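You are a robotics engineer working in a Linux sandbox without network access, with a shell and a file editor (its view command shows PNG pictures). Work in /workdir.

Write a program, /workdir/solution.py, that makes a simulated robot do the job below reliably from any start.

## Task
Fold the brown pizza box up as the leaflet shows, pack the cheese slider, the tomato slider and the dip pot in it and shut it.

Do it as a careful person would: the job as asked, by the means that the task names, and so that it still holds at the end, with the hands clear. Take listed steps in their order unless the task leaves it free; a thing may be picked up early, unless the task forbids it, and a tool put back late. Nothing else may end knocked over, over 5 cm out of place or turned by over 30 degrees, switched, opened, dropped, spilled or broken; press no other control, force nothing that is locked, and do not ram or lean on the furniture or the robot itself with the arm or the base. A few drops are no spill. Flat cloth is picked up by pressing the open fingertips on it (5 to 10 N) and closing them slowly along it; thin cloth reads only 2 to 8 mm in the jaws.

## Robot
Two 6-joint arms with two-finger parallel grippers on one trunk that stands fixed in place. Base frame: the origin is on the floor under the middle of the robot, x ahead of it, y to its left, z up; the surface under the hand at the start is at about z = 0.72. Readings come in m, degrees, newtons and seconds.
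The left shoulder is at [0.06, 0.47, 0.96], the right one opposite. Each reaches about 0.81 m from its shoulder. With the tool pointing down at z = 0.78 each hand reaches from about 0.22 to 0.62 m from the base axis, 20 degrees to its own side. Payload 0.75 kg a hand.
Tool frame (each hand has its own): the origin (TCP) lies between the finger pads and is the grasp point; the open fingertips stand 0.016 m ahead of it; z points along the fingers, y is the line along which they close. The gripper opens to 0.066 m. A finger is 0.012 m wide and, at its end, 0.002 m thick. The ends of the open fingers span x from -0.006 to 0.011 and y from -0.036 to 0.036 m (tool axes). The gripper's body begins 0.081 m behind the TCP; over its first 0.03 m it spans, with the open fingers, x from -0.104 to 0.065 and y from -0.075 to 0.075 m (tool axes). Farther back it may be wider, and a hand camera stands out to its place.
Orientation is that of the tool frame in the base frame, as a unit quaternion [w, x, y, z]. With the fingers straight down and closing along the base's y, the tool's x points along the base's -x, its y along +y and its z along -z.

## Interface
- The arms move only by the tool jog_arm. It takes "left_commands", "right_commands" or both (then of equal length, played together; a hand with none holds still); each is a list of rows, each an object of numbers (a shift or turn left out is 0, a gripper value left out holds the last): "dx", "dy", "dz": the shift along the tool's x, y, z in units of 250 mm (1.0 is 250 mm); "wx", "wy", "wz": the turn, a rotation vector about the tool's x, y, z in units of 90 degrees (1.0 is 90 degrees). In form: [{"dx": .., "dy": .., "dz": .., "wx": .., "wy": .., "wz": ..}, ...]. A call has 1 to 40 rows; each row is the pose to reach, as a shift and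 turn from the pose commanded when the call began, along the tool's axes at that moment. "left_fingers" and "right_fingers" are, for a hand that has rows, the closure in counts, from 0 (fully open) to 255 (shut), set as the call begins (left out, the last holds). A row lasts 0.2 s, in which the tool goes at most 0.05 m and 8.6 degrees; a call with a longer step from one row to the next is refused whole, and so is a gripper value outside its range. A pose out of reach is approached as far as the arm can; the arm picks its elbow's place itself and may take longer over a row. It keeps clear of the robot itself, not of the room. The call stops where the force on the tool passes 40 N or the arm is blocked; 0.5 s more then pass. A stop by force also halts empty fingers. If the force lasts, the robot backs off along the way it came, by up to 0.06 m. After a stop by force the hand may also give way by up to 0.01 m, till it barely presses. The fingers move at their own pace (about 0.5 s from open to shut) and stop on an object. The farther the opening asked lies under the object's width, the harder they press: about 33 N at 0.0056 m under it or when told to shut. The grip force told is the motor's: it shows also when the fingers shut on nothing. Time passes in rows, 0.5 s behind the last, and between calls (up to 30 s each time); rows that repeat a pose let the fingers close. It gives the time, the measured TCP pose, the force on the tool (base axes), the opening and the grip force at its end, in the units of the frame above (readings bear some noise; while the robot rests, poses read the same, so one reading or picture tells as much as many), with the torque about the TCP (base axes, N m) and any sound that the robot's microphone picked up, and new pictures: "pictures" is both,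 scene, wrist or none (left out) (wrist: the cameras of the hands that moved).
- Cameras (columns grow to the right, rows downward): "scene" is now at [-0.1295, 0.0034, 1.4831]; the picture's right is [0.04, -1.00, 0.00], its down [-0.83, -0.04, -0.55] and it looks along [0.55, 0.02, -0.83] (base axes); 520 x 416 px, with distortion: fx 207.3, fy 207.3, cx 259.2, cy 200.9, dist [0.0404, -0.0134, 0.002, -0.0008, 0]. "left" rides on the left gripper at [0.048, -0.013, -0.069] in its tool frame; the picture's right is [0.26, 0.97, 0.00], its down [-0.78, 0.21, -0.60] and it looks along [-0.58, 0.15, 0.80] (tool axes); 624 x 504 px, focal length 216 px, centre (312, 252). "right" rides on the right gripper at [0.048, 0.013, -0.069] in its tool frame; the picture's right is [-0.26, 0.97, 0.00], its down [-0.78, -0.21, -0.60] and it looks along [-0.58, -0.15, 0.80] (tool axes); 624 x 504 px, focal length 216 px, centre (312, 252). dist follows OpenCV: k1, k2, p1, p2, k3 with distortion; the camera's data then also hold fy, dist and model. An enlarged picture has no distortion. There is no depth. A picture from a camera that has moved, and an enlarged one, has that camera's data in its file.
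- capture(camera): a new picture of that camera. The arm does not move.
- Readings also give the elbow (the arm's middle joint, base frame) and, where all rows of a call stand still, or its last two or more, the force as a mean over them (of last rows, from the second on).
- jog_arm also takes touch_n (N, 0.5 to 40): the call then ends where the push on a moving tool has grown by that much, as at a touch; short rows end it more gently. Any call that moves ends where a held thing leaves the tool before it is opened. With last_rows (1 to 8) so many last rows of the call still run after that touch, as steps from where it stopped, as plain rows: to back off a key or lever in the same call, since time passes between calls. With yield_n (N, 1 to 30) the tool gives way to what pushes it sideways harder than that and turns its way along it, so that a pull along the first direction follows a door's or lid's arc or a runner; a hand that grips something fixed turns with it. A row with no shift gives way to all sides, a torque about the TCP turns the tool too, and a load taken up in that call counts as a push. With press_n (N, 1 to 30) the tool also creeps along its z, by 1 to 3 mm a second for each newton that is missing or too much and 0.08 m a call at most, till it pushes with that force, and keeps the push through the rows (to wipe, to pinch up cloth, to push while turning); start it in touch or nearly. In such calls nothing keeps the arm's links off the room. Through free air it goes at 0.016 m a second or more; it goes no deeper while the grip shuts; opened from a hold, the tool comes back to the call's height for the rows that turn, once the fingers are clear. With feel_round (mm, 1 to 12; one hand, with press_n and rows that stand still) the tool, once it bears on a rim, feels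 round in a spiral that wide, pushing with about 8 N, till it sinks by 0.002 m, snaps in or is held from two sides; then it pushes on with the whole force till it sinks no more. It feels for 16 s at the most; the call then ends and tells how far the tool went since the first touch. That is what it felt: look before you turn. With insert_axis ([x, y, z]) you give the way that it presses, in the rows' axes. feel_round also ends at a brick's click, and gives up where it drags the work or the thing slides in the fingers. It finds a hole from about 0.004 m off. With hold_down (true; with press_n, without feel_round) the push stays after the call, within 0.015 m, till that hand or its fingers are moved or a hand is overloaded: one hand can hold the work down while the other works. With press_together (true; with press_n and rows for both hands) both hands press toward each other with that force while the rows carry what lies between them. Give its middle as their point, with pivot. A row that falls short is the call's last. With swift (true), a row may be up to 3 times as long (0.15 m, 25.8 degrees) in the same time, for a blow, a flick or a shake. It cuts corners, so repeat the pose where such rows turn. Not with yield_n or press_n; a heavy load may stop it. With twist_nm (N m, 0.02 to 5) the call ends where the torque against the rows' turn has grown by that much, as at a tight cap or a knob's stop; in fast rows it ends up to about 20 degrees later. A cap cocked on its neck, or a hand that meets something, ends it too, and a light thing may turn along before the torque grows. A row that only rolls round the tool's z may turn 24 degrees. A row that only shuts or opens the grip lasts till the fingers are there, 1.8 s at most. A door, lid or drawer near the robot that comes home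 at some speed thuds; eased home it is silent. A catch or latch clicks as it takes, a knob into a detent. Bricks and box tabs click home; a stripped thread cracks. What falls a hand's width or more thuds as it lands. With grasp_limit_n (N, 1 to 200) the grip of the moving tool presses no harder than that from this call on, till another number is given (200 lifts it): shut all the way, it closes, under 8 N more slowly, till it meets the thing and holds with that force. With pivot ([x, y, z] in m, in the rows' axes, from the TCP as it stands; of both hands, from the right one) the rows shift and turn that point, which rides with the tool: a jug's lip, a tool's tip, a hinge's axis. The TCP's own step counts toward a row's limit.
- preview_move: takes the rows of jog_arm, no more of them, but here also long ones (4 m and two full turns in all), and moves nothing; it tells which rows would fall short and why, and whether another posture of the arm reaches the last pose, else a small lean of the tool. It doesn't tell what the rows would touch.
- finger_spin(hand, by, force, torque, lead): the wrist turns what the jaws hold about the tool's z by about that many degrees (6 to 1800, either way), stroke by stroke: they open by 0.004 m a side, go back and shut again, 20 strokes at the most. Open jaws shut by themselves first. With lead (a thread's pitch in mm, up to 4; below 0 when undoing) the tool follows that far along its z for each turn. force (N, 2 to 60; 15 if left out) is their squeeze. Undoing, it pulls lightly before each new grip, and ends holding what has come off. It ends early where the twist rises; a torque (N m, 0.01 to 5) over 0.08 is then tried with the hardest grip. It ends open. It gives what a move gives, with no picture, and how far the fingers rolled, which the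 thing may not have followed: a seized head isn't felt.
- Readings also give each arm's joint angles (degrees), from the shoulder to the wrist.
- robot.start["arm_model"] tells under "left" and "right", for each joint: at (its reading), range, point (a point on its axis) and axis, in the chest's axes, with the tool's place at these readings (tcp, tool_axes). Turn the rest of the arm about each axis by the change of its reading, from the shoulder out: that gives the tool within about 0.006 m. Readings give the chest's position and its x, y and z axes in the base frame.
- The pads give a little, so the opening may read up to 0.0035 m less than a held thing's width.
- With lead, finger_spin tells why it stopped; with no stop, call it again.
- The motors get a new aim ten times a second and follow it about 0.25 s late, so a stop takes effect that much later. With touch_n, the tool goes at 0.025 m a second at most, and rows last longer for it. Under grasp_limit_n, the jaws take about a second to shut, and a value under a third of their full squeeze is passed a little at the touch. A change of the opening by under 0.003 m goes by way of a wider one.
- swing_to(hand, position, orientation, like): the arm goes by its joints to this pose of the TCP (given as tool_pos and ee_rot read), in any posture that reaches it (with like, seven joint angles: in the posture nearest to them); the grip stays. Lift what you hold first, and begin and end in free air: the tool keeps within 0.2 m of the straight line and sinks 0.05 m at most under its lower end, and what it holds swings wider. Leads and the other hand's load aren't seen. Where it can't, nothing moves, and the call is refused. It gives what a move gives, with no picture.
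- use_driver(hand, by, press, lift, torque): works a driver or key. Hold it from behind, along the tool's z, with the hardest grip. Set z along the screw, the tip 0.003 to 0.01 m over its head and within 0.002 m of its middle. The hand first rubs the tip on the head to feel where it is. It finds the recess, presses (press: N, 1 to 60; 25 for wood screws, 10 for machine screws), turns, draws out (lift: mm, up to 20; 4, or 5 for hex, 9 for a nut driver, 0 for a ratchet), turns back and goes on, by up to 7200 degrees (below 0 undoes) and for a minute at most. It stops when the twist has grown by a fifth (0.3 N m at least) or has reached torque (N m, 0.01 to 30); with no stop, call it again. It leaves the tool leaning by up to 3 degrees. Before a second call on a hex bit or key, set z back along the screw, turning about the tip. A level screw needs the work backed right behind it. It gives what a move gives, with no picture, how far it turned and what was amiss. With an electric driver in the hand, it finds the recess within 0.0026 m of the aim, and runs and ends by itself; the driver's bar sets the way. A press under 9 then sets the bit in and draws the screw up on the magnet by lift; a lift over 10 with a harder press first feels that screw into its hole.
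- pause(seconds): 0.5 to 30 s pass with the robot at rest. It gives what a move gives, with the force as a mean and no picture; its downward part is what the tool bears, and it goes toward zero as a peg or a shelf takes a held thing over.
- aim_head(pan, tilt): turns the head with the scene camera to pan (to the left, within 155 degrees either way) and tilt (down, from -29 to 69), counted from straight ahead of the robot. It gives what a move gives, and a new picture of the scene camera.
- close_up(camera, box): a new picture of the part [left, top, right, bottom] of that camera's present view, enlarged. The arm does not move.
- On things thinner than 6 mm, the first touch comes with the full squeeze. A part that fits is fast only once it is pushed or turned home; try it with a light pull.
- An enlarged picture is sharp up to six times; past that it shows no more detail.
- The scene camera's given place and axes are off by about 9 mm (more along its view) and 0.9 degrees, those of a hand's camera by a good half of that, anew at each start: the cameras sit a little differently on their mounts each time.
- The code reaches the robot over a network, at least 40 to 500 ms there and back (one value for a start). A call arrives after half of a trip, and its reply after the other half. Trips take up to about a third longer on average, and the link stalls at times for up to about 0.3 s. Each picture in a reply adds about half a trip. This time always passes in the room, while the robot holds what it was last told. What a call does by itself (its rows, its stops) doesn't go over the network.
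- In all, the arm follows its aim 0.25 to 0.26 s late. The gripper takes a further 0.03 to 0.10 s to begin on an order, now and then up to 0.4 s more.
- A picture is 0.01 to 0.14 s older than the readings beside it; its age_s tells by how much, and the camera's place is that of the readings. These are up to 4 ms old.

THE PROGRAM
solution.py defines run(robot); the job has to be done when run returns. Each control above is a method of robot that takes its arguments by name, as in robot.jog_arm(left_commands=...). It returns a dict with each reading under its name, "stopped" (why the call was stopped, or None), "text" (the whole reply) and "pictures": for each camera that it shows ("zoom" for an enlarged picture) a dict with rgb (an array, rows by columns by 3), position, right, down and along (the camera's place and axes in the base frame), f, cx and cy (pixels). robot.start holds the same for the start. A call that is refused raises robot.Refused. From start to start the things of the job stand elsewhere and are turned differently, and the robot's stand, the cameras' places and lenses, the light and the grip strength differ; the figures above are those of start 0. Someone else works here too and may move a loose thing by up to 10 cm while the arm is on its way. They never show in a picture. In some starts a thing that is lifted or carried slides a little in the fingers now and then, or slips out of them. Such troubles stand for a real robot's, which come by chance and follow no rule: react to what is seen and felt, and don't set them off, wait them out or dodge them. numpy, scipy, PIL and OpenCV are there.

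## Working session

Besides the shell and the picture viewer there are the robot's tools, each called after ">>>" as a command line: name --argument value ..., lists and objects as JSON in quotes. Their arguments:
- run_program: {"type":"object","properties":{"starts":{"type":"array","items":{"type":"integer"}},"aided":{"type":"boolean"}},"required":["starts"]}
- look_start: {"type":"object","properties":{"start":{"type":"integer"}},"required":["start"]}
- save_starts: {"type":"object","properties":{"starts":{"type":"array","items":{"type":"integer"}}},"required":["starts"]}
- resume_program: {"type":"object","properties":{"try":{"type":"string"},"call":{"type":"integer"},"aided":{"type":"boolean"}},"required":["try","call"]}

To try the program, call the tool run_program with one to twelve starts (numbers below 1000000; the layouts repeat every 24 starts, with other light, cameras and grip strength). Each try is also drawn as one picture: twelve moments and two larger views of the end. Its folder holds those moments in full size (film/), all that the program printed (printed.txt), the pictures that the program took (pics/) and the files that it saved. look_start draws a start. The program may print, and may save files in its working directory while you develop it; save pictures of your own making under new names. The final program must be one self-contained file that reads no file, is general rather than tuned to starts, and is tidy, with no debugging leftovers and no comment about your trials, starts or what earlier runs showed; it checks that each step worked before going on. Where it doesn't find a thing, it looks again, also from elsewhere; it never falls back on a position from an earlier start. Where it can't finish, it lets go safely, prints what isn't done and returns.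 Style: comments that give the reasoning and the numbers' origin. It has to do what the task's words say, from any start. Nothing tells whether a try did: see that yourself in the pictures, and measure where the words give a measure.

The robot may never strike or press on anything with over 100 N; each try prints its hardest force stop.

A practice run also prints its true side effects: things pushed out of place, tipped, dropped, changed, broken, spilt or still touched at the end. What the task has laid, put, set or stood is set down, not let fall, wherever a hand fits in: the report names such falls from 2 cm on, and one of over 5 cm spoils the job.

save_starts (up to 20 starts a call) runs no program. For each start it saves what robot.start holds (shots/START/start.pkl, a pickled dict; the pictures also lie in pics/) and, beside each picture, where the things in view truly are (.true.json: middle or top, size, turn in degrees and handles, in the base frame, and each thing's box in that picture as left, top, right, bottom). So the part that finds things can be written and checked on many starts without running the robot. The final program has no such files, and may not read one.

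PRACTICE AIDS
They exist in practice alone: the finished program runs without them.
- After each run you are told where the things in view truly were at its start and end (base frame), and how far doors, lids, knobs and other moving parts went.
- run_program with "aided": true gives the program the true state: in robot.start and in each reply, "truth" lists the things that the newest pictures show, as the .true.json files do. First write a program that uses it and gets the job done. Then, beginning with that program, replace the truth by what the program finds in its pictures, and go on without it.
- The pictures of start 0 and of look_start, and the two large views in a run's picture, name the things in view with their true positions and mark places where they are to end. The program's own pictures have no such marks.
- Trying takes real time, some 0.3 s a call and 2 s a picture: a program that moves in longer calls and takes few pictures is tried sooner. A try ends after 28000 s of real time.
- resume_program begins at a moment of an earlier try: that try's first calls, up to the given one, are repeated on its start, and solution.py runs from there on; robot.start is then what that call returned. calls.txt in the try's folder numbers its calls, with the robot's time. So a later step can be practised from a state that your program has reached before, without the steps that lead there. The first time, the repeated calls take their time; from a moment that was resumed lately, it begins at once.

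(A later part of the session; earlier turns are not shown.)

```bash
cd /workdir; wc -l src/* dev/*; cat src/a_head.py src/b_box.py
```

```text
   118 src/a_head.py
    99 src/b_box.py
   138 src/c_arm.py
   256 src/d_motion.py
   286 src/e_vision.py
   549 src/f_fold.py
     9 dev/build.py
    19 dev/cal1.py
    38 dev/cal2.py
    32 dev/cal3.py
   225 dev/core1.py
   246 dev/core2.py
    26 dev/crash.py
    41 dev/dry.py
    13 dev/e1.py
    31 dev/e2.py
    21 dev/e3.py
    20 dev/e4.py
    17 dev/e5.py
    33 dev/e6.py
    21 dev/e7.py
    22 dev/e8.py
    15 dev/feas.py
    58 dev/fing.py
    40 dev/fit0.py
    14 dev/fr.py
    18 dev/geo1.py
    21 dev/geo2.py
    22 dev/geo3.py
   111 dev/harness.py
    40 dev/kin.py
    21 dev/lay.py
    33 dev/layouts.pkl
    55 dev/lib0.py
    12 dev/load.py
    12 dev/mk.py
    13 dev/mont.py
     7 dev/rec.py
    24 dev/shot.py
    16 dev/stiff.py
    10 dev/t1.py
     7 dev/t2.py
    13 dev/t3.py
    17 dev/vis0.py
  2839 total
"""Fold the pizza box, pack it and shut it.

Lengths are in mm, forces in N; hinge angles and leans are in degrees, joint angles in radians.
"""
import heapq
import re
from collections import namedtuple

import cv2
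import numpy as np
from scipy.ndimage import map_coordinates
from scipy.spatial.transform import Rotation

TABLE = 720.0
UP = np.array([0.0, 0.0, 1.0])
NO_FORCE = np.zeros(3)


class GiveUp(Exception):
    """A step cannot be finished."""


class Miss(Exception):
    """One attempt at a step went wrong."""


# ---------------------------------------------------------------- geometry

def norm(v):
    return np.linalg.norm(v, axis=-1)


def unit(v):
    v = np.asarray(v, float)
    return v / norm(v)[..., None]


def cos(degrees):
    return np.cos(np.radians(degrees))


def sin(degrees):
    return np.sin(np.radians(degrees))


def rot(axis, angle):
    """Rotations about the x, y or z axis (0, 1, 2) by any array of angles."""
    R = np.zeros(np.shape(angle) + (3, 3))
    i, j = (axis + 1) % 3, (axis + 2) % 3
    R[..., axis, axis] = 1
    R[..., i, i] = R[..., j, j] = np.cos(angle)
    R[..., j, i] = np.sin(angle)
    R[..., i, j] = -np.sin(angle)
    return R


def turn(vector):
    return cv2.Rodrigues(np.asarray(vector, float))[0]


def about(axis, degrees):
    """Rotations about a unit vector by any array of angles."""
    K = np.cross(np.eye(3), axis)
    return np.eye(3) + np.multiply.outer(sin(degrees), K) + np.multiply.outer(1 - cos(degrees), K @ K)


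def turn_vector(R):
    return Rotation.from_matrix(R).as_rotvec()


def frame(z, y):
    """Axes with this z, and with y as near to the given one as it can be."""
    z = unit(z)
    y = unit(y - z * np.sum(y * z, axis=-1, keepdims=True))
    return np.stack([np.cross(y, z), y, z], axis=-1)


def polygon_sides(corners):
    """Outward normals and offsets of a convex polygon's sides."""
    run = np.roll(corners, -1, axis=0) - corners
    normals = unit(np.c_[run[:, 1], -run[:, 0]])
    normals *= np.sign(np.sum(normals * (corners - corners.mean(0)), axis=1))[:, None]
    return normals, np.sum(normals * corners, axis=1)


class Slab:
    """A convex polygon with a thickness, lying on the x-y plane of the axes R at t."""

    def __init__(self, corners, thickness, R=np.eye(3), t=np.zeros(3), sides=None):
        self.corners, self.thickness, self.R, self.t = np.asarray(corners, float), thickness, R, t
        self.normals, self.offsets = sides or polygon_sides(self.corners)

    def world(self, points):
        return np.asarray(points, float) @ self.R.T + self.t

    def distance(self, points, sideways=False):
        """Negative inside: how far it is to the nearest face, or to the nearest side."""
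        p = (points - self.t) @ self.R
        aside = (p[..., :2] @ self.normals.T - self.offsets).max(-1)
        above = abs(p[..., 2] - self.thickness / 2) - self.thickness / 2
        outside = np.hypot(np.maximum(aside, 0), np.maximum(above, 0))
        return np.where(outside > 0, outside, aside if sideways else np.maximum(aside, above))

    def range_along(self, eye, rays):
        """How far each ray from the eye goes before it enters the slab; inf for a miss."""
        normals = np.r_[np.c_[self.normals, 0 * self.offsets], [UP, -UP]]
        room = np.r_[self.offsets, self.thickness, 0] - normals @ ((eye - self.t) @ self.R)
        rate = rays @ self.R @ normals.T
        crossing = room / np.where(abs(rate) < 1e-9, 1e-9, rate)
        enters = np.where(rate <= -1e-9, crossing, 0).max(-1)
        leaves = np.where(rate > -1e-9, crossing, np.inf).min(-1)
        return np.where(enters < leaves, enters, np.inf)


def rectangle(x0, x1, y0, y1):
    return [(x0, y0), (x1, y0), (x1, y1), (x0, y1)]


# ---------------------------------------------------------------- the box
# The flat blank, measured in pictures of it: u runs from the middle of the base to the front wall,
# v to the left of that. A '+' or '-' in a panel's name is the sign of its v.

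CARD = 3.0
Panel = namedtuple('Panel', 'parent hinge outward reach corners')


def mirrored(half):
    return half + [(u, -v) for u, v in reversed(half)]


def make_panels():
    panels = {
        'base': Panel(None, None, None, 0, rectangle(-91.7, 91.5, -96.5, 96.5)),
        'front wall': Panel('base', (91.5, 0), (1, 0), 55.0, rectangle(91.5, 146.5, -98, 98)),
        'wall top': Panel('front wall', (146.5, 0), (1, 0), 6.8, rectangle(146.5, 153.3, -94, 94)),
        'inner wall': Panel('wall top', (153.3, 0), (1, 0), 51.5, rectangle(153.3, 204.8, -94, 94)),
        'back wall': Panel('base', (-91.7, 0), (-1, 0), 55.2, rectangle(-146.9, -91.7, -98, 98)),
        'lid': Panel('back wall', (-146.9, 0), (-1, 0), 172.9, rectangle(-319.8, -146.9, -92, 92)),
        'flap': Panel('lid', (-319.8, 0), (-1, 0), 47.2, mirrored([(-319.8, 88), (-367, 78)])),
    }
    for s, tag in ((1, '+'), (-1, '-')):
        panels['side' + tag] = Panel('base', (0, s * 96.5), (0, s), 55.2,
                                     rectangle(-88.2, 88.2, s * 96.5, s * 151.7))
        for e, end in ((1, 'front'), (-1, 'back')):
            ear = [(88.2, 99), (147, 99), (147, 140), (129, 150.2), (88.2, 150.2)]
            panels[f'{end} ear{tag}'] = Panel('side' + tag, (e * 88.2, s * 124.6), (e, 0), 58.8,
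                                              [(e * u, s * v) for u, v in ear])
        wing = [(-150, 92), (-158, 108), (-172, 121), (-204, 135.6), (-292, 135.6), (-312, 92)]
        panels['wing' + tag] = Panel('lid', (-248, s * 92), (0, s), 43.6, [(u, s * v) for u, v in wing])
    return panels


PANELS = make_panels()
SIDES = {name: polygon_sides(np.array(p.corners, float)) for name, p in PANELS.items()}


class Crease(namedtuple('Crease', 'middle out up along')):
    """A crease in the room: its panel starts out along 'out' and folds toward 'up'."""

    def radial(self, angle):
        return self.out * cos(angle) + self.up * sin(angle)

    def normal(self, angle):
        return self.radial(angle + 90)

    def point(self, angle, radius, along=0.0):
        """A point on the panel's outer face."""
        return self.middle + self.radial(angle) * radius - self.normal(angle) * CARD / 2 + self.along * along


class Box:
    """Where the box is: x, y and heading of the blank, the panel that lies on the table, all hinge angles.

    While it is carried, 'tip' turns all of it nose down about the back wall's foot.
    """

    def __init__(self, place, ground='base', angles=None, tip=0.0):
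        self.place = np.array(place, float)
        self.ground = ground
        self.angles = dict.fromkeys(PANELS, 0.0) | (angles or {})
        flat = {'base': (np.eye(3), np.zeros(3))}
        for name, panel in PANELS.items():
            if panel.parent:
                hinge = np.r_[panel.hinge, CARD / 2]
                fold = turn(np.array([panel.outward[1], -panel.outward[0], 0]) * np.radians(self.angles[name]))
                R, t = flat[panel.parent]
                flat[name] = R @ fold, t + R @ (hinge - fold @ hinge)
        heading, foot = rot(2, np.radians(self.place[2])), np.r_[PANELS['back wall'].hinge, CARD / 2]
        tipped = heading @ rot(1, np.radians(tip))
        R0 = tipped @ flat[ground][0].T
        t0 = np.r_[self.place[:2], TABLE] + (heading - tipped) @ foot - R0 @ flat[ground][1]
        self.slabs = {name: Slab(PANELS[name].corners, CARD, R0 @ R, t0 + R0 @ t, SIDES[name])
                      for name, (R, t) in flat.items()}

    def folded(self, angles):
        return Box(self.place, self.ground, self.angles | angles)

    def moved(self, place):
        return Box(place, self.ground, self.angles)

    def at(self, u, v, height=CARD, panel=None):
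        return self.slabs[panel or self.ground].world([u, v, height])

    def axes(self, panel=None):
        """The u, v and inward directions of a panel."""
        return self.slabs[panel or self.ground].R.T

    def crease(self, name):
        panel = PANELS[name]
        parent = self.slabs[panel.parent]
        out, up = parent.R[:, :2] @ panel.outward, parent.R[:, 2]
        return Crease(parent.world(np.r_[panel.hinge, CARD / 2]), out, up, np.cross(up, out))

    def solids(self, *but):
        return [slab for name, slab in self.slabs.items() if name not in but]
```

```bash
cd /workdir; cat src/c_arm.py src/d_motion.py
```

```text
# ---------------------------------------------------------------- the arms
# Link lengths and joint ranges are those of robot.start['arm_model'].

UPPER_ARM = np.array([59.55, 0.0, 300.0])
FOREARM, HAND = 300.0, 199.7
TOOL_IN_WRIST = np.array([[0.0, 0, 1], [0, 1, 0], [-1, 0, 0]])
JOINT_AXES = (2, 1, 1, 0, 1, 0)
# The elbow is kept off full stretch and the wrist off straight, where small moves need big joint turns.
JOINT_RANGE = np.radians([[-170, 170], [-100, 68], [14, 172], [-170, 170], [12, 120], [-170, 170]])
TIP = np.array([3.3, 0.0, 15.5])     # between the fingers' ends, in the tool frame
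FULL_GAP = 66.0

# The joints are springs (N m a radian) with friction: a fixed part (N m) and a share of the load.
# Fitted to how far the readings trail the commands, free and pressing.
STIFFNESS = np.array([65.0, 270, 230, 45, 60, 15])
DRY_FRICTION = np.array([0.32, 0.1, 0.3, 0.08, 0.08, 0.07])
LOAD_FRICTION = 0.36

# The hand as balls (x, y, z, radius) in the tool frame: rail, both cameras, motor and wrist.
HAND_BALLS = np.array(
    [(x, y, -86, 16) for x in (-21, 9) for y in (-60, -36, -12, 12, 36, 60)]
    + [(53, 13, -83, 15), (53, -13, -83, 15), (34, 0, -92, 16), (-58, 0, -106, 22), (-88, 0, -117, 31),
       (0, 22, -120, 30), (0, -22, -120, 30), (0, 0, -160, 35), (0, 0, -200, 36)], float)
# One finger likewise, y counted from its end's inner face; the first ball is the part that does the touching.
FINGER_BALLS = np.array([(2.7, 3, 8, 5), (1.7, 6.5, -5, 8), (0.6, 10, -19, 11), (-0.5, 14, -34, 14),
                         (12, 17.5, -44, 12), (-14, 17.5, -44, 12), (-1.6, 17, -62, 16)], float)
FINGER_COUNT = 2 * len(FINGER_BALLS)
RADII = np.r_[np.repeat(FINGER_BALLS[:, 3], 2), HAND_BALLS[:, 3], [32] * 6, [40] * 4]

# The plate that carries both shoulders overhangs the table, lower than the box's walls stand; measured in pictures.
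PLATE = Slab(rectangle(-250, 170, -600, 600), 73, t=np.array([0, 0, 760.0]))
TABLE_TOP = Slab(rectangle(-2000, 2000, -2000, 2000), 500, t=np.array([0, 0, TABLE - 500]))

Way = namedtuple('Way', 'tip R force step', defaults=(NO_FORCE, 10.0))


def chain(shoulder, q):
    """For any array of postures: joint axes, points on them, the tip and the tool's axes."""
    R = np.broadcast_to(np.eye(3), q.shape[:-1] + (3, 3))
    p = np.broadcast_to(shoulder, q.shape[:-1] + (3,))
    axes, points = [], []
    links = {1: UPPER_ARM, 2: np.array([FOREARM, 0, 0]), 5: np.array([HAND, 0, 0])}
    for j, axis in enumerate(JOINT_AXES):
        axes.append(R[..., axis])
        points.append(p)
        R = R @ rot(axis, q[..., j] - (np.pi / 2 if j == 2 else 0))
        if j in links:
            p = p + R @ links[j]
    R = R @ TOOL_IN_WRIST
    return np.stack(axes, -2), np.stack(points, -2), p + R @ TIP, R


def finger_counts(gap):
    """Closure counts for an opening; the linkage is slightly curved."""
    return int(round(np.interp(gap, [0, 24, 45, FULL_GAP], [255, 160, 80, 0])))


class Arm:
    """One arm. Postures are true joint angles: the readings plus the offsets found by calibration."""

    def __init__(self, name):
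        side = 1 if name == 'left' else -1
        self.name = name
        self.shoulder = np.array([60.0, 470.0 * side, 960.0])
        self.signs = np.array([-1, 1, 1, -1, 1, -1]) if side > 0 else np.ones(6)
        self.offsets = np.zeros(6)
        self.q = self.read = self.sent = self.mount = None     # aim, reading, last command, camera place
        self.sliding = np.zeros(6)                             # which way each joint's friction was last taken up
        self.force = NO_FORCE
        self.gap, self.holding = FULL_GAP, False

    def pose(self, q=None):
        return chain(self.shoulder, self.q if q is None else q)[2:]

    def measured(self):
        return self.read + self.offsets

    def solve(self, tip, R):
        """The elbow-up, wrist-down posture for any array of poses; nan where out of reach."""
        wrist_R = R @ TOOL_IN_WRIST.T
        w = tip - R @ TIP - wrist_R[..., 0] * HAND - self.shoulder
        r, d = np.hypot(w[..., 0], w[..., 1]), norm(w)
        upper, crank = norm(UPPER_ARM), np.arctan2(UPPER_ARM[0], UPPER_ARM[2])
        c = (upper ** 2 + d ** 2 - FOREARM ** 2) / (2 * upper * d)
        raised = np.pi / 2 - np.arctan2(w[..., 2], r) - np.arccos(np.where(abs(c) < 1, c, np.nan))
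        q0, q1 = np.arctan2(w[..., 1], w[..., 0]), raised - crank
        q2 = np.arctan2(r - upper * np.sin(raised), w[..., 2] - upper * np.cos(raised)) % (2 * np.pi) - q1
        M = np.swapaxes(rot(2, q0) @ rot(1, q1 + q2 - np.pi / 2), -1, -2) @ wrist_R
        return np.stack([q0, q1, q2, np.arctan2(M[..., 1, 0], -M[..., 2, 0]),
                         np.arccos(np.clip(M[..., 0, 0], -1, 1)), np.arctan2(M[..., 0, 1], M[..., 0, 2])], -1)

    def balls(self, q=None, gap=None):
        """Centres of the balls that cover fingers, hand, forearm and upper arm."""
        _, points, tip, R = chain(self.shoulder, self.q if q is None else q)
        fingers = np.repeat(FINGER_BALLS[:, :3], 2, axis=0)
        fingers[:, 1] += (self.gap if gap is None else gap) / 2
        fingers[1::2, 1] *= -1
        hand = (np.r_[fingers, HAND_BALLS[:, :3]] - TIP) @ np.swapaxes(R, -1, -2) + tip[..., None, :]
        shoulder, elbow, wrist = (points[..., j, None, :] for j in (1, 2, 4))
        return np.concatenate([hand, wrist + (elbow - wrist) * np.linspace(1 / 6, 1, 6)[:, None],
                               elbow + (shoulder - elbow) * np.linspace(0.15, 0.6, 4)[:, None]], -2)

    def command_for(self, q, force):
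        """The TCP pose to command so that the soft joints come to rest at q, pushing with that force."""
        axes, points, tip, R = chain(self.shoulder, q)
        elbow, wrist = points[2], points[4]
        masses = ((1, 0.8, points[1] + (elbow - points[1]) * 0.7), (2, 0.8, elbow + (wrist - elbow) * 0.55),
                  (4, 0.4, wrist + (tip - wrist) * 0.23), (5, 0.6, tip + R @ [-18, 0, -115]))
        weight = sum(np.cross(axes, (at - points) / 1000) @ UP * 9.81 * kg * (np.arange(6) <= last)
                     for last, kg, at in masses)
        push = np.cross(axes, (tip - points) / 1000) @ force
        friction = DRY_FRICTION + LOAD_FRICTION * abs(weight + push)
        # What the robot's own weight compensation leaves over grows with the shoulder's load.
        load = -weight[1]
        sag = np.radians([0, -0.15 * (load - 6), 0.08 * (load - 7), 0.3, -0.1 * (load - 7), -0.2])
        tip, R = self.pose(q - self.offsets + sag + (push + friction * self.sliding) / STIFFNESS)
        return tip - R @ TIP, R


def joint_room(q):
    """Degrees left to the nearest end of a joint's range."""
    room = np.degrees(np.minimum(q - JOINT_RANGE[:, 0], JOINT_RANGE[:, 1] - q).min(-1))
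    return np.nan_to_num(room, nan=-99)


def clearance(balls, solids, skip=0):
    """Least distance from the balls, but for the first 'skip', to any of the solids."""
    least = np.full(balls.shape[:-2], 999.0)
    for solid in solids:
        least = np.minimum(least, (solid.distance(balls[..., skip:, :]) - RADII[skip:]).min(-1))
    return least


def arm_to_arm(a, b):
    squares = (a ** 2).sum(-1)[..., :, None] + (b ** 2).sum(-1)[..., None, :] - 2 * a @ np.swapaxes(b, -1, -2)
    return (np.sqrt(np.maximum(squares, 0)) - RADII[:, None] - RADII).min((-1, -2))


# ---------------------------------------------------------------- moving

Plan = namedtuple('Plan', 'score arm R index tips q balls')


def tilted(toward, lean, side, roll=0.0):
    """Tool axes with the wrist leaning 'toward' and to the left of that; at roll 0 the jaws close that way."""
    across = np.cross(UP, toward)
    z = -unit(UP + np.multiply.outer(np.tan(np.radians(lean)), toward)
              + np.multiply.outer(np.tan(np.radians(side)), across))
    return frame(z, np.cross(z, across)) @ rot(2, np.radians(roll))


def resting_height(R):
    """How far above a level surface the middle of the tilted 10 x 4 mm tip is when it touches."""
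    return 4.9 * abs(R[..., 2, 0]) + 2 * abs(R[..., 2, 1])


class Mover:
    """Plays paths on the robot and finds paths that keep clear of the room and the other arm."""

    def __init__(self, robot):
        self.robot = robot
        self.left, self.right = self.arms = Arm('left'), Arm('right')
        self.rng = np.random.default_rng(0)
        self.box = None
        self.things = {}        # everything on the table but the box, as slabs
        self.heard = ''
        self.take(robot.start)
        for arm in self.arms:
            arm.q, arm.sent = arm.measured(), self.tool_reading(arm)

    def other(self, arm):
        return self.right if arm is self.left else self.left

    def tool_reading(self, arm):
        w, x, y, z = self.reply[arm.name + '_ee_rot']
        return np.array(self.reply[arm.name + '_tool_pos']) * 1000, Rotation.from_quat([x, y, z, w]).as_matrix()

    def opening(self, arm):
        return self.reply[arm.name + '_finger_gap'] * 1000

    def take(self, reply):
        """Note a reply. Joint readings are rounded to 0.1 degrees, so the finer tool reading sharpens them."""
        self.reply = reply
        self.heard += reply['text']
        for arm in self.arms:
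            q = np.radians(np.delete(reply[arm.name + '_joint angles'], 2)) * arm.signs
            p, R = self.tool_reading(arm)
            axes, points, tip, R_joints = chain(arm.shoulder, q)
            tcp = tip - R_joints @ TIP
            rates = np.r_[np.cross(axes, tcp - points).T / 0.1, axes.T / 0.0012, np.eye(6) / 0.0005]
            misses = np.r_[(p - tcp) / 0.1, turn_vector(R @ R_joints.T) / 0.0012, np.zeros(6)]
            arm.read = q + np.linalg.lstsq(rates, misses, rcond=None)[0]
        return reply

    def play(self, paths, gaps=None, **options):
        """Run lists of (posture, force), one row each, on one or both arms."""
        count = max(len(path) for path in paths.values())
        poses = {}
        for arm, path in paths.items():
            poses[arm] = []
            for q, force in path + path[-1:] * (count - len(path)):
                axes, points, tip, _ = chain(arm.shoulder, q)
                # Friction acts against the way each joint goes; a growing push sinks in by 0.25 mm a newton.
                sink = 0.25 * force * max(1 - norm(arm.force) / max(norm(force), 1e-6), 0)
                shift = q - arm.q + np.linalg.solve(np.c_[np.cross(axes, tip - points), axes].T, np.r_[sink, 0, 0, 0])
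                arm.sliding = np.clip(arm.sliding + shift / np.radians(0.08), -1, 1)
                arm.q, arm.force = q, force
                poses[arm].append(arm.command_for(q, force))
        for arm, gap in (gaps or {}).items():
            arm.gap = gap
            options[arm.name + '_fingers'] = finger_counts(gap)
        slides = 0
        while poses[arm]:
            poses = {arm: seq[1:] for arm, seq in self.legal_rows(poses).items()}
            for arm, seq in poses.items():
                p0, R0 = arm.sent
                options[arm.name + '_commands'] = [
                    dict(zip(('dx', 'dy', 'dz', 'wx', 'wy', 'wz'),
                             np.r_[(p - p0) @ R0 / 250, turn_vector(R0.T @ R) / (np.pi / 2)].tolist()))
                    for p, R in seq[:40]]
            stopped = self.take(self.robot.jog_arm(**options))['stopped']
            for arm, seq in poses.items():
                arm.sent = self.tool_reading(arm) if stopped else seq[:40][-1]
            # Open jaws that slide off a panel are taken for a lost hold; that is no reason to stop.
            slid = re.search(r'row (\d+) \((\w+) hand\): the held thing left', stopped or '')
            if stopped and not (slid and not getattr(self, slid[2]).holding):
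                for arm in paths:
                    arm.q, arm.force = arm.measured(), NO_FORCE
                raise Miss(stopped)
            slides += bool(slid)
            poses = {arm: seq[int(slid[1]) - (slides < 4) if slid else 40:] for arm, seq in poses.items()}
            for arm in paths:
                if f'{arm.name} hand out of reach' in self.reply['text'] and not poses[arm] and (
                        norm(arm.pose(arm.measured())[0] - arm.pose()[0]) > 9 + norm(arm.force)):
                    self.settle(arm)
                    raise Miss(f'the {arm.name} hand fell short')

    @staticmethod
    def legal_rows(poses):
        """The last commanded pose and these, with more between where a row would pass 50 mm or 8.6 degrees."""
        rows = {arm: [arm.sent] for arm in poses}
        for goals in zip(*poses.values()):
            steps = [(seq[-1], p - seq[-1][0], turn_vector(seq[-1][1].T @ R))
                     for seq, (p, R) in zip(rows.values(), goals)]
            parts = int(max(max(norm(d) / 48, np.degrees(norm(w)) / 8.4) for _, d, w in steps)) + 1
            for seq, ((p, R), d, w) in zip(rows.values(), steps):
                seq += [(p + d * i / parts, R @ turn(w * i / parts)) for i in range(1, parts + 1)]
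        return rows

    def straight(self, arm, ways):
        """Rows that take the tip through the ways in straight lines."""
        (tip, R), force, rows = arm.pose(), arm.force, []
        for way in ways:
            w = turn_vector(R.T @ way.R)
            count = max(1, int(np.ceil(max(norm(way.tip - tip) / way.step, np.degrees(norm(w)) / 6,
                                           norm(way.force - force) / 6) - 1e-6)))
            for f in np.arange(1, count + 1) / count:
                q = arm.solve(tip + (way.tip - tip) * f, R @ turn(w * f))
                if joint_room(q) < -9 or abs(q - (rows[-1][0] if rows else arm.q)).max() > 1:
                    raise Miss(f'the {arm.name} arm cannot follow its path')
                rows.append((q, force + (way.force - force) * f))
            tip, R, force = way.tip, way.R, way.force
        return rows

    def move(self, arm, *ways, gap=None, rest=0, **options):
        """Move one hand. If the other presses on the box, it leans against half of the sideways push."""
        rows = self.straight(arm, ways or [Way(*arm.pose(), arm.force)])
        paths = {arm: rows + rows[-1:] * rest}
        holder = self.other(arm)
        if holder.force[2] < 0 and any(force.any() for _, force in rows):
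            paths[holder] = [(holder.q, np.r_[-force[:2] / 2, holder.force[2]]) for _, force in rows]
        self.play(paths, None if gap is None else {arm: gap}, **options)

    def settle(self, arm):
        """In free air: put what the arm is off its aim into the next commands."""
        arm.q = arm.measured()
        arm.sent = arm.command_for(arm.q, arm.force)

    def room(self):
        return [PLATE, *self.things.values()]

    def rate(self, arm, R, tips, gap, boxes, touched=(), cost=0.0, keep=30):
        """The best of many strokes, whose tip passes tips[:, k] with axes R or R[:, k] while the box is boxes[k].

        The fingers may touch the named panels and come down to the table; all else should stay 25 mm off.
        """
        q = arm.solve(tips, R if R.ndim == 4 else R[:, None])
        room = joint_room(q).min(1)
        smooth = abs(np.diff(q, axis=1, prepend=q[:, :1])).max((1, 2)) < 2.2
        index = np.flatnonzero((room > 0) & smooth)
        q, cost = q[index], np.broadcast_to(cost, len(R))[index]
        balls = arm.balls(q, gap)
        clear = np.minimum(clearance(balls, self.room()), clearance(balls, [TABLE_TOP], FINGER_COUNT)).min(1)
        near = clear < 40       # the robot refuses commands that meet its plate, and those lack the offsets
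        clear[near] = np.minimum(clear[near], clearance(arm.balls(q[near] - arm.offsets, gap), [PLATE]).min(1) + 2)
        for k, box in enumerate(boxes):
            at = balls[:, min(k, q.shape[1] - 1)]
            clear = np.minimum(clear, clearance(at, box.solids(), FINGER_COUNT))
            clear = np.minimum(clear, clearance(at, box.solids(*touched), 2) + 10)
        score = (np.minimum(clear, 25) + 3 * np.minimum(clear - 10, 0) + 0.5 * np.minimum(room[index], 15)
                 - cost - 1.5 * abs(q[:, 0] - arm.q).max(1))
        return [Plan(score[i], arm, R[index[i]], index[i], tips[index[i]], q[i], balls[i])
                for i in np.argsort(-score)[:keep] if clear[i] > 3]

    @staticmethod
    def pair(first, second):
        """The best two plans, one of each list, that also keep the arms apart: score and both plans."""
        best = -np.inf, None, None
        scores, balls = np.array([b.score for b in second]), np.array([b.balls for b in second], np.float32)
        for a in first if second else ():
            hopeful = np.flatnonzero(a.score + scores + 30 > best[0])
            if len(hopeful):
                apart = arm_to_arm(a.balls.astype(np.float32), balls[hopeful, :, None]).min((1, 2))
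                total = a.score + scores[hopeful] + np.minimum(apart, 30) + 3 * np.minimum(apart - 15, 0)
                total[apart < 6] = -np.inf
                if total.max() > best[0]:
                    best = total.max(), a, second[hopeful[total.argmax()]]
        return best

    def free_space(self, arm, q, gap):
        balls = arm.balls(q, gap)
        solids = self.room() + [TABLE_TOP] + (self.box.solids() if self.box else [])
        return np.minimum(clearance(balls, solids), arm_to_arm(balls, self.other(arm).balls()) - 5)

    def route(self, arm, goal, gap):
        """Postures from here to the goal with straight, free joint moves between them; None if none is found."""
        nodes = [arm.q, goal]
        for q in (arm.q, goal):
            tip, R = arm.pose(q)
            home = unit((arm.shoulder - tip) * [1, 1, 0])
            nodes += [arm.solve(tip + shift, R) for d in (25, 60, 130)
                      for shift in (UP * d, -R[:, 2] * d, (UP + home) * d)]
            spread = tip + UP * 130 + home * 60 + self.rng.normal(0, 70, (25, 3))
            nodes += list(arm.solve(spread, Rotation.from_rotvec(self.rng.normal(0, 0.3, (25, 3))).as_matrix() @ R))
        nodes = np.array(nodes[:2] + [q for q in nodes[2:] if joint_room(q) > 0])
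        tips, space = arm.pose(nodes)[0], self.free_space(arm, nodes, gap)

        def length(i, j):
            return max(norm(tips[i] - tips[j]) / 45, np.degrees(abs(nodes[i] - nodes[j]).max()) / 8)

        def free(i, j):
            f = np.linspace(0, 1, int(3 * length(i, j)) + 3)
            wanted = np.minimum(20, np.minimum(space[i] + 12 * f * length(i, j) / 4,
                                               space[j] + 12 * (1 - f) * length(i, j) / 4) - 2)
            return (self.free_space(arm, nodes[i] + f[:, None] * (nodes[j] - nodes[i]), gap) > wanted).all()

        queue, done = [(0.0, 0.0, [0])], set()
        while queue:
            _, so_far, path = heapq.heappop(queue)
            if path[-1] in done or (len(path) > 1 and not free(*path[-2:])):
                continue
            if path[-1] == 1:
                return nodes[path]
            done.add(path[-1])
            for j in range(len(nodes)):
                if j not in done and (j == 1 or space[j] > 15):
                    total = so_far + length(path[-1], j) + 1
                    heapq.heappush(queue, (total + length(j, 1), total, path + [j]))
        return None

    def fly(self, arm, tip, R, gap=None, **options):
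        """Take a free hand to a pose, sending the other one out of the way if it has to."""
        goal = arm.solve(tip, R)
        if joint_room(goal) < -9:
            raise Miss(f'a place is out of reach of the {arm.name} arm')
        other, widest = self.other(arm), max(arm.gap, gap or 0)
        crowded = arm_to_arm(arm.balls(goal, widest), other.balls()) < 30 and not other.force.any()
        postures = None if crowded else self.route(arm, goal, widest)
        if postures is None and not other.force.any() and norm(other.pose()[0] - self.parking(other)) > 30:
            self.park(other)
        if postures is None:
            postures = self.route(arm, goal, widest)
        if postures is None:
            raise Miss(f'no free way for the {arm.name} arm')
        rows = []
        for a, b in zip(postures, postures[1:]):
            tips, axes = arm.pose(a + np.linspace(0, 1, 11)[:, None] * (b - a))
            turns = np.degrees(norm(turn_vector(np.swapaxes(axes[:-1], 1, 2) @ axes[1:])))
            count = int(10 * max(norm(np.diff(tips, axis=0)).max() / 40, turns.max() / 7.5)) + 1
            rows += [(a + (b - a) * f, NO_FORCE) for f in np.r_[np.arange(1, count + 1) / count, 1]]
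        self.play({arm: rows}, None if gap is None else {arm: gap}, **options)
        self.settle(arm)

    @staticmethod
    def parking(arm):
        """Well above the table and off to the arm's own side."""
        return np.array([300.0, arm.shoulder[1] * 0.75, 1060.0])

    def park(self, arm):
        R = tilted(np.array([0.0, 1.0, 0.0]), np.zeros(12), np.zeros(12), np.arange(12) * 30.0)
        tips = np.broadcast_to(self.parking(arm), (12, 1, 3))
        self.fly(arm, self.parking(arm), self.rate(arm, R, tips, arm.gap, [])[0].R)
```

```bash
cd /workdir; sed -n 1,290p src/f_fold.py
```

```text
# ---------------------------------------------------------------- folding
# Measured on this card: a crease bent to some angle springs back to 0.64 of what that exceeds 15 degrees,
# and resists with about 1.6 N mm a radian for each mm of its length.

HOLD_FORCE = 24.0       # on the base: with the finger's friction enough for the folds, and well under the 40 N stop
EDGE_PUSH = 9.5         # on a flat panel's edge: enough to lift it past its yield, less than the holder bears
FOLD_GAP = 40.0
STRIP = ('front wall', 'wall top', 'inner wall')
NOSE_UP = 36.0                  # what the back wall's crease keeps of a right angle, under the box's weight
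STRIP_SPOTS = (22, 52, 82)      # along the inner wall's edge: on a tab or clear of both


def rest_after(peak):
    return 0.64 * max(peak - 15, 0)


def peak_for(rest):
    return rest / 0.64 + 15


def fold_force(angle, rest, length, radius):
    return 1.6 * length * np.radians(max(angle - max(rest, rest_after(angle)), 0)) / radius


def outer_finger(R, outward, gap):
    """From between the jaws to the end of the finger that lies toward 'outward'."""
    y = R[..., 1]
    return y * np.sign(np.sum(y * outward, axis=-1, keepdims=True)) * gap / 2


def under_edge(edge, radial, outward, depth, R):
    """Where the tip is when a panel's edge has ridden 'depth' up the outer finger's face.

    Once the panel is steeper than the finger, the finger's end pushes on its face, that far from the edge.
    """
    along = np.cross(UP, outward)
    down = unit(R[..., 2] - np.multiply.outer(R[..., 2] @ along, along))
    steeper = (-radial @ outward > down @ outward)[..., None]
    return edge + depth * np.where(steeper, -radial, down) - outer_finger(R, outward, FOLD_GAP)


class Folder(Watcher):
    """The folds. One hand presses the box on the table, the other works."""

    def __init__(self, robot):
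        super().__init__(robot)
        self.peaks = {}

    def insist(self, what, done, attempt, tries=5):
        """Attempt a step, draw back and look, until the look shows that it is done."""
        for _ in range(tries):
            if done():
                return
            try:
                attempt()
            except Miss as miss:
                self.note('miss', what, miss)
                print(f'Failed to {what} ({miss}), looking again.')
            self.withdraw()
            self.look()
        if not done():
            raise GiveUp(f'could not {what}')

    def withdraw(self):
        """Take all push off both hands, loosen their hold and lift them the way that is freest."""
        for arm in self.arms:
            if arm.force.any():
                arm.q = arm.measured()
            if arm.holding:
                self.release(arm, self.opening(arm) + 20)
        paths = {}
        for arm in self.arms:
            tip, R = arm.pose()
            if tip[2] < TABLE + 75:
                ups = UP - np.linspace(0, 1, 4)[:, None] * R[:, 2] * [1, 1, 0] / max(-R[2, 2], 0.5)
                tips = tip + ups[:, None] * np.linspace(0, TABLE + 85 - tip[2], 7)[1:, None]
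                space = np.nan_to_num(self.free_space(arm, arm.solve(tips, R), arm.gap), nan=-99)
                paths[arm] = self.straight(arm, [Way(tip, R), Way(tips[np.minimum(space, 20).sum(1).argmax(), -1], R, step=25)])
        if paths:
            self.play(paths)

    def best_place(self, wish, shapes, margin, *tasks):
        """The place nearest the wished one where the box, in all these shapes, keeps a margin to the room.

        Each task lists ways (arm, opening, tips, axes) to work at the box as it stands; one should be possible there.
        """
        here = self.box.place
        points = np.concatenate([rim_points(shape)[::6] for shape in shapes]
                                + [slab.world(np.c_[slab.corners, 0 * slab.offsets])
                                   for shape in shapes for slab in shape.solids()])
        best = np.array(wish, float)
        for spread in (35, 25, 10, 4):
            places = best + self.rng.normal(0, spread, (200, 3)) * [1, 1, 0.18] * np.arange(200).clip(0, 1)[:, None]
            turns = rot(2, np.radians(places[:, 2] - here[2]))

            def there(points):
                return (points - here * [1, 1, 0]) @ np.swapaxes(turns, 1, 2) + (places * [1, 1, 0])[:, None]

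            # If it cannot be helped, the tray may be nudged; the leaflet less so, and the plate not at all.
            cost = norm((places - wish) * [1, 1, 4])
            for name, solid in (self.things | {'plate': PLATE}).items():
                overlap = np.maximum(margin - solid.distance(there(points), sideways=True).min(1), 0)
                cost += {'plate': 20, 'leaflet': 4}.get(name, 0.5) * overlap ** 2
            for task in tasks:
                hardships = []
                for arm, gap, tips, R in task:
                    q = arm.solve(there(tips), turns[:, None] @ R)
                    clear = np.nan_to_num(clearance(arm.balls(q, gap), self.room()))
                    hardships.append((np.maximum(6 - joint_room(q), 0) ** 2 + np.maximum(14 - clear, 0) ** 2).max(1))
                cost += 2 * np.min(hardships, axis=0)
            best = places[cost.argmin()]
        return best

    def pressing_plans(self, arm, spots, boxes, keep=300, dragged=None):
        """Ways to press with the shut fingers on one of the spots (u, v) of the panels that lie on the table."""
        n = 900
        home = unit((arm.shoulder - boxes[0].at(*spots[0])) * [1, 1, 0])
        R = tilted(home, self.rng.uniform(-30, 52, n), self.rng.uniform(-42, 42, n), self.rng.uniform(-180, 180, n))
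        spots = np.c_[np.array(spots)[self.rng.integers(len(spots), size=n)], CARD + resting_height(R)]
        places = [boxes[0]] + [dragged] * bool(dragged)
        tips = np.stack([box.slabs[box.ground].world(spots) for box in places], 1)
        tilt = np.degrees(np.arccos(-R[:, 2, 2]))
        flat = [name for name in PANELS if all(box.axes(name)[2, 2] > 0.99 for box in boxes)]
        return self.rate(arm, R, tips, 0, boxes + places[1:], flat, 0.1 * tilt + np.maximum(tilt - 42, 0), keep)

    def team(self, options):
        """Of several (worker's plans, holder's plans), the best pair."""
        score, work, hold = max((self.pair(*option) for option in options), key=lambda found: found[0])
        self.note('team', score, work, hold)
        if work is None:
            raise Miss('there is no room for both hands')
        return work, hold

    def make_room(self, arm, postures):
        """Park the other hand if it is near any of these postures."""
        other = self.other(arm)
        if arm_to_arm(arm.balls(postures), other.balls()).min() < 30 and not other.force.any():
            self.park(other)

    def hover(self, arm, tip, R, gap):
        """Come to a place above the work and take out what the arm is off there."""
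        self.fly(arm, tip, R, gap)
        self.move(arm, Way(tip, R), rest=1)

    def press(self, plan, force=HOLD_FORCE):
        tip, R = plan.tips[0], plan.R
        self.make_room(plan.arm, plan.q)
        self.hover(plan.arm, tip + UP * 18, R, 0)
        self.move(plan.arm, Way(tip, R, step=6), Way(tip, R, -UP * force), rest=1)

    def drag(self, place):
        """Drag the flat blank under two pressing fingers, which grip the card a little better than the table does.

        They press far apart and near the corners of panels, or the table's friction would win in a turn.
        """
        start, end = self.box, self.box.moved(place)
        spots = {self.left: [(120, 80), (75, 80), (70, 130), (120, 130), (175, 75), (120, 40)],
                 self.right: [(-120, -80), (-75, -80), (-70, -130), (-120, -130), (-170, -75), (-75, -40)]}
        plans = self.team([[self.pressing_plans(arm, spots[arm], [start], 40, end) for arm in self.arms]])
        for plan in plans:
            self.press(plan, 12)
        aims = {plan.arm: plan.tips[0] for plan in plans}
        for share in (1, 0.6, 0.6):
            left = [(plan.tips[1] - plan.arm.pose(plan.arm.measured())[0]) * [1, 1, 0] for plan in plans]
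            if max(norm(left)) < 5:
                break
            paths = {}
            for plan, d in zip(plans, left):
                tips = np.linspace(aims[plan.arm], aims[plan.arm] + d * share, int(max(norm(left)) / 10) + 3)
                force = 2.5 * d / max(norm(d), 5) - UP * 12
                paths[plan.arm] = [(plan.arm.solve(tip, plan.R), force) for tip in [*tips, tips[-1]]]
                aims[plan.arm] = tips[-1]
            self.play(paths)
        self.box = end

    def pinch(self, arm, force=14):
        """Shut the jaws on card, so lightly that their opening still shows whether there is any."""
        arm.holding = True
        self.move(arm, gap=0, rest=5, grasp_limit_n=force)
        self.show(arm, 'pinch')
        if self.opening(arm) < 0.7:
            raise Miss('the jaws shut on nothing')

    def release(self, arm, gap):
        arm.holding = False
        self.move(arm, gap=gap, rest=2, grasp_limit_n=200)

    def pinch_pose(self, box, name, along, depth, side, flip):
        """Tip and axes for the jaws astride a standing wall, 'depth' down from its top, the wrist leaning along it."""
        crease, angle = box.crease(name), box.angles[name]
        z = -np.multiply.outer(cos(side), crease.radial(angle)) - np.multiply.outer(sin(side), crease.along)
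        tip = (crease.middle + crease.radial(angle) * (PANELS[name].reach - depth)
               + crease.normal(angle) * PANELS['wall top'].reach / 2 * (name == 'front wall')
               + np.multiply.outer(along, crease.along))
        return tip, frame(z, np.multiply.outer(flip, crease.normal(angle)))

    def take_hold(self, boxes, walls, depth=24, force=14):
        """Pinch one of the walls so that the hand can go along with all these boxes. Returns the arm and its ways."""
        n, plans = 300, []
        for name in walls:
            grasp = self.rng.uniform(-55, 55, n), depth, self.rng.uniform(-35, 35, n), self.rng.choice([-1, 1], n)
            path = [boxes[0], *boxes, boxes[-1]]
            tips, R = (np.stack(part, 1) for part in zip(*[self.pinch_pose(box, name, *grasp) for box in path]))
            tips[:, [0, -1]] -= R[..., 2][:, [0, -1]] * (depth + 20)
            for arm in self.arms:
                plans += self.rate(arm, R, tips, 32, path, STRIP if name == 'front wall' else [name],
                                   abs(grasp[0]) / 20 + abs(grasp[2]) / 8, 1)
        if not plans:
            raise Miss('no hand can get hold of the box')
        score, arm, R, _, tips, _, _ = max(plans, key=lambda plan: plan.score)
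        self.note('hold', round(score), arm.name)
        self.make_room(arm, arm.solve(tips, R))
        self.hover(arm, tips[0], R[0], 32)
        self.move(arm, Way(tips[1], R[1]))
        self.pinch(arm, force)
        return arm, [Way(*pose) for pose in zip(tips[1:], R[1:])]

    def shift(self, place, walls):
        """Pinch one of the standing walls and slide the box along the table."""
        arm, (start, end, away) = self.take_hold([self.box, self.box.moved(place)], walls)
        self.move(arm, *[way._replace(tip=way.tip + UP * 3) for way in (start, end)], end, rest=1)
        self.box = self.box.moved(place)
        self.release(arm, 32)
        self.move(arm, away)

    def edge_stroke(self, name, start, peak, R, swing, along):
        """Box and way for each step of the stroke that raises a panel whose edge is off the table.

        Past upright the hand leans back by 'swing' more, which spares reach.
        """
        crease, reach = self.box.crease(name), PANELS[name].reach
        steps = []
        for angle in np.linspace(start, peak, int((peak - start) / 6) + 2):
            depth = np.interp(angle, [start + 15, start + 50], [min(reach * sin(start), 12), 12])
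            axes = about(crease.along, swing * np.interp(angle, [70, 125], [0, 1])) @ R
            tip = under_edge(crease.point(angle, reach, along), crease.radial(angle), crease.out, depth, axes)
            force = (0.8 * fold_force(angle, start, 176, reach - depth) * crease.normal(angle)
                     - np.interp(angle, [25, 55], [6, 0]) * crease.radial(angle))
            steps.append((self.box.folded({name: angle}), Way(tip, axes, force)))
        return steps

    def plan_lift(self, name, stroke, alongs, inwards):
        """Both hands' parts in a stroke that starts at the edge of a panel; the holder presses in line with it.

        The open hand leans 15 degrees away from the panel, so that the finger's face is a steep ramp.
        Returns the holder's plan, the working arm, its axes at the first touch, and the stroke's arguments.
        """
        box, crease, n = self.box, self.box.crease(name), 250
        lean, side = self.rng.uniform(10, 22, n), self.rng.uniform(14, 28, n) * self.rng.choice([-1, 1], n)
        flip, swing = self.rng.choice([0, 180], n), self.rng.uniform(0, 28, n)
        R = tilted(crease.out, lean, side, flip)
        first = tilted(crease.out, self.rng.uniform(3, lean - 4), -3 * np.sign(side), flip + 12 * np.sign(side))
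        options = []
        for along in alongs:
            steps = stroke(R, swing, along)
            boxes, ways = zip(*[steps[k] for k in np.r_[0, np.linspace(0, len(steps) - 1, 5), 1].astype(int)])
            tips = np.stack([way.tip for way in ways], 1)
            tips[:, :2] += crease.out * 8
            tips[:, -1] += UP * 15 - crease.out * 40        # where the soft arm jumps to if the finger slips off
            axes = np.stack([first] + [way.R for way in ways[1:]], 1)
            spots = [(crease.middle + crease.along * (along + aside) - crease.out * inward - box.at(0, 0))
                     @ box.axes()[:2].T for aside in (-20, 0, 20) for inward in inwards]
            cost = 0.5 * abs(lean - 15) + 0.3 * (abs(side) - 14) + abs(along) / 25 + swing / 20
            touched = STRIP if name == 'front wall' else [name]
            options += [([plan._replace(index=(plan.index, along))
                          for plan in self.rate(arm, axes, tips, FOLD_GAP, boxes, touched, cost)],
                         self.pressing_plans(self.other(arm), spots, list(boxes[1:6:2]))) for arm in self.arms]
        work, hold = self.team(options)
        i, along = work.index
        return hold, work.arm, first[i], (R[i], swing[i], along)

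    def engage_edge(self, arm, R, tip, force, outward):
        """Bring the finger down beside the edge, onto the table if the edge is low, and up to it."""
        low = tip[2] - abs(R[2, 1]) * FOLD_GAP / 2 < TABLE + 2
        tip, down = tip + UP * 4.9 * abs(R[2, 0]), -UP * 5 * low
        self.hover(arm, tip + outward * 8 + UP * 12, R, FOLD_GAP)
        self.move(arm, Way(tip + outward * 7, R, NO_FORCE, 5), Way(tip + outward * 7, R, down), Way(tip, R, down, 4),
                  Way(tip, R, force + down), rest=1)

    def start_lift(self, arm, first, R, crease, reach, along):
        """Flat card offers no gap to get under: push on its edge, and return the ways that lift it by 33 degrees.

        One corner of the finger's end takes the edge up by friction. That would slip at about 15 degrees,
        so after 4 mm the hand rocks from the axes 'first' to R, which walks the other corner under the edge.
        """
        corner = np.array([4.9 * np.sign(R[2, 0]), 0, 0])

        def way(angle, axes):
            return Way(crease.point(angle, reach, along) - outer_finger(axes, crease.out, FOLD_GAP) - axes @ corner, axes,
                       fold_force(angle, 0, 176, reach) * crease.normal(angle) - EDGE_PUSH * crease.radial(angle), 3)
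```

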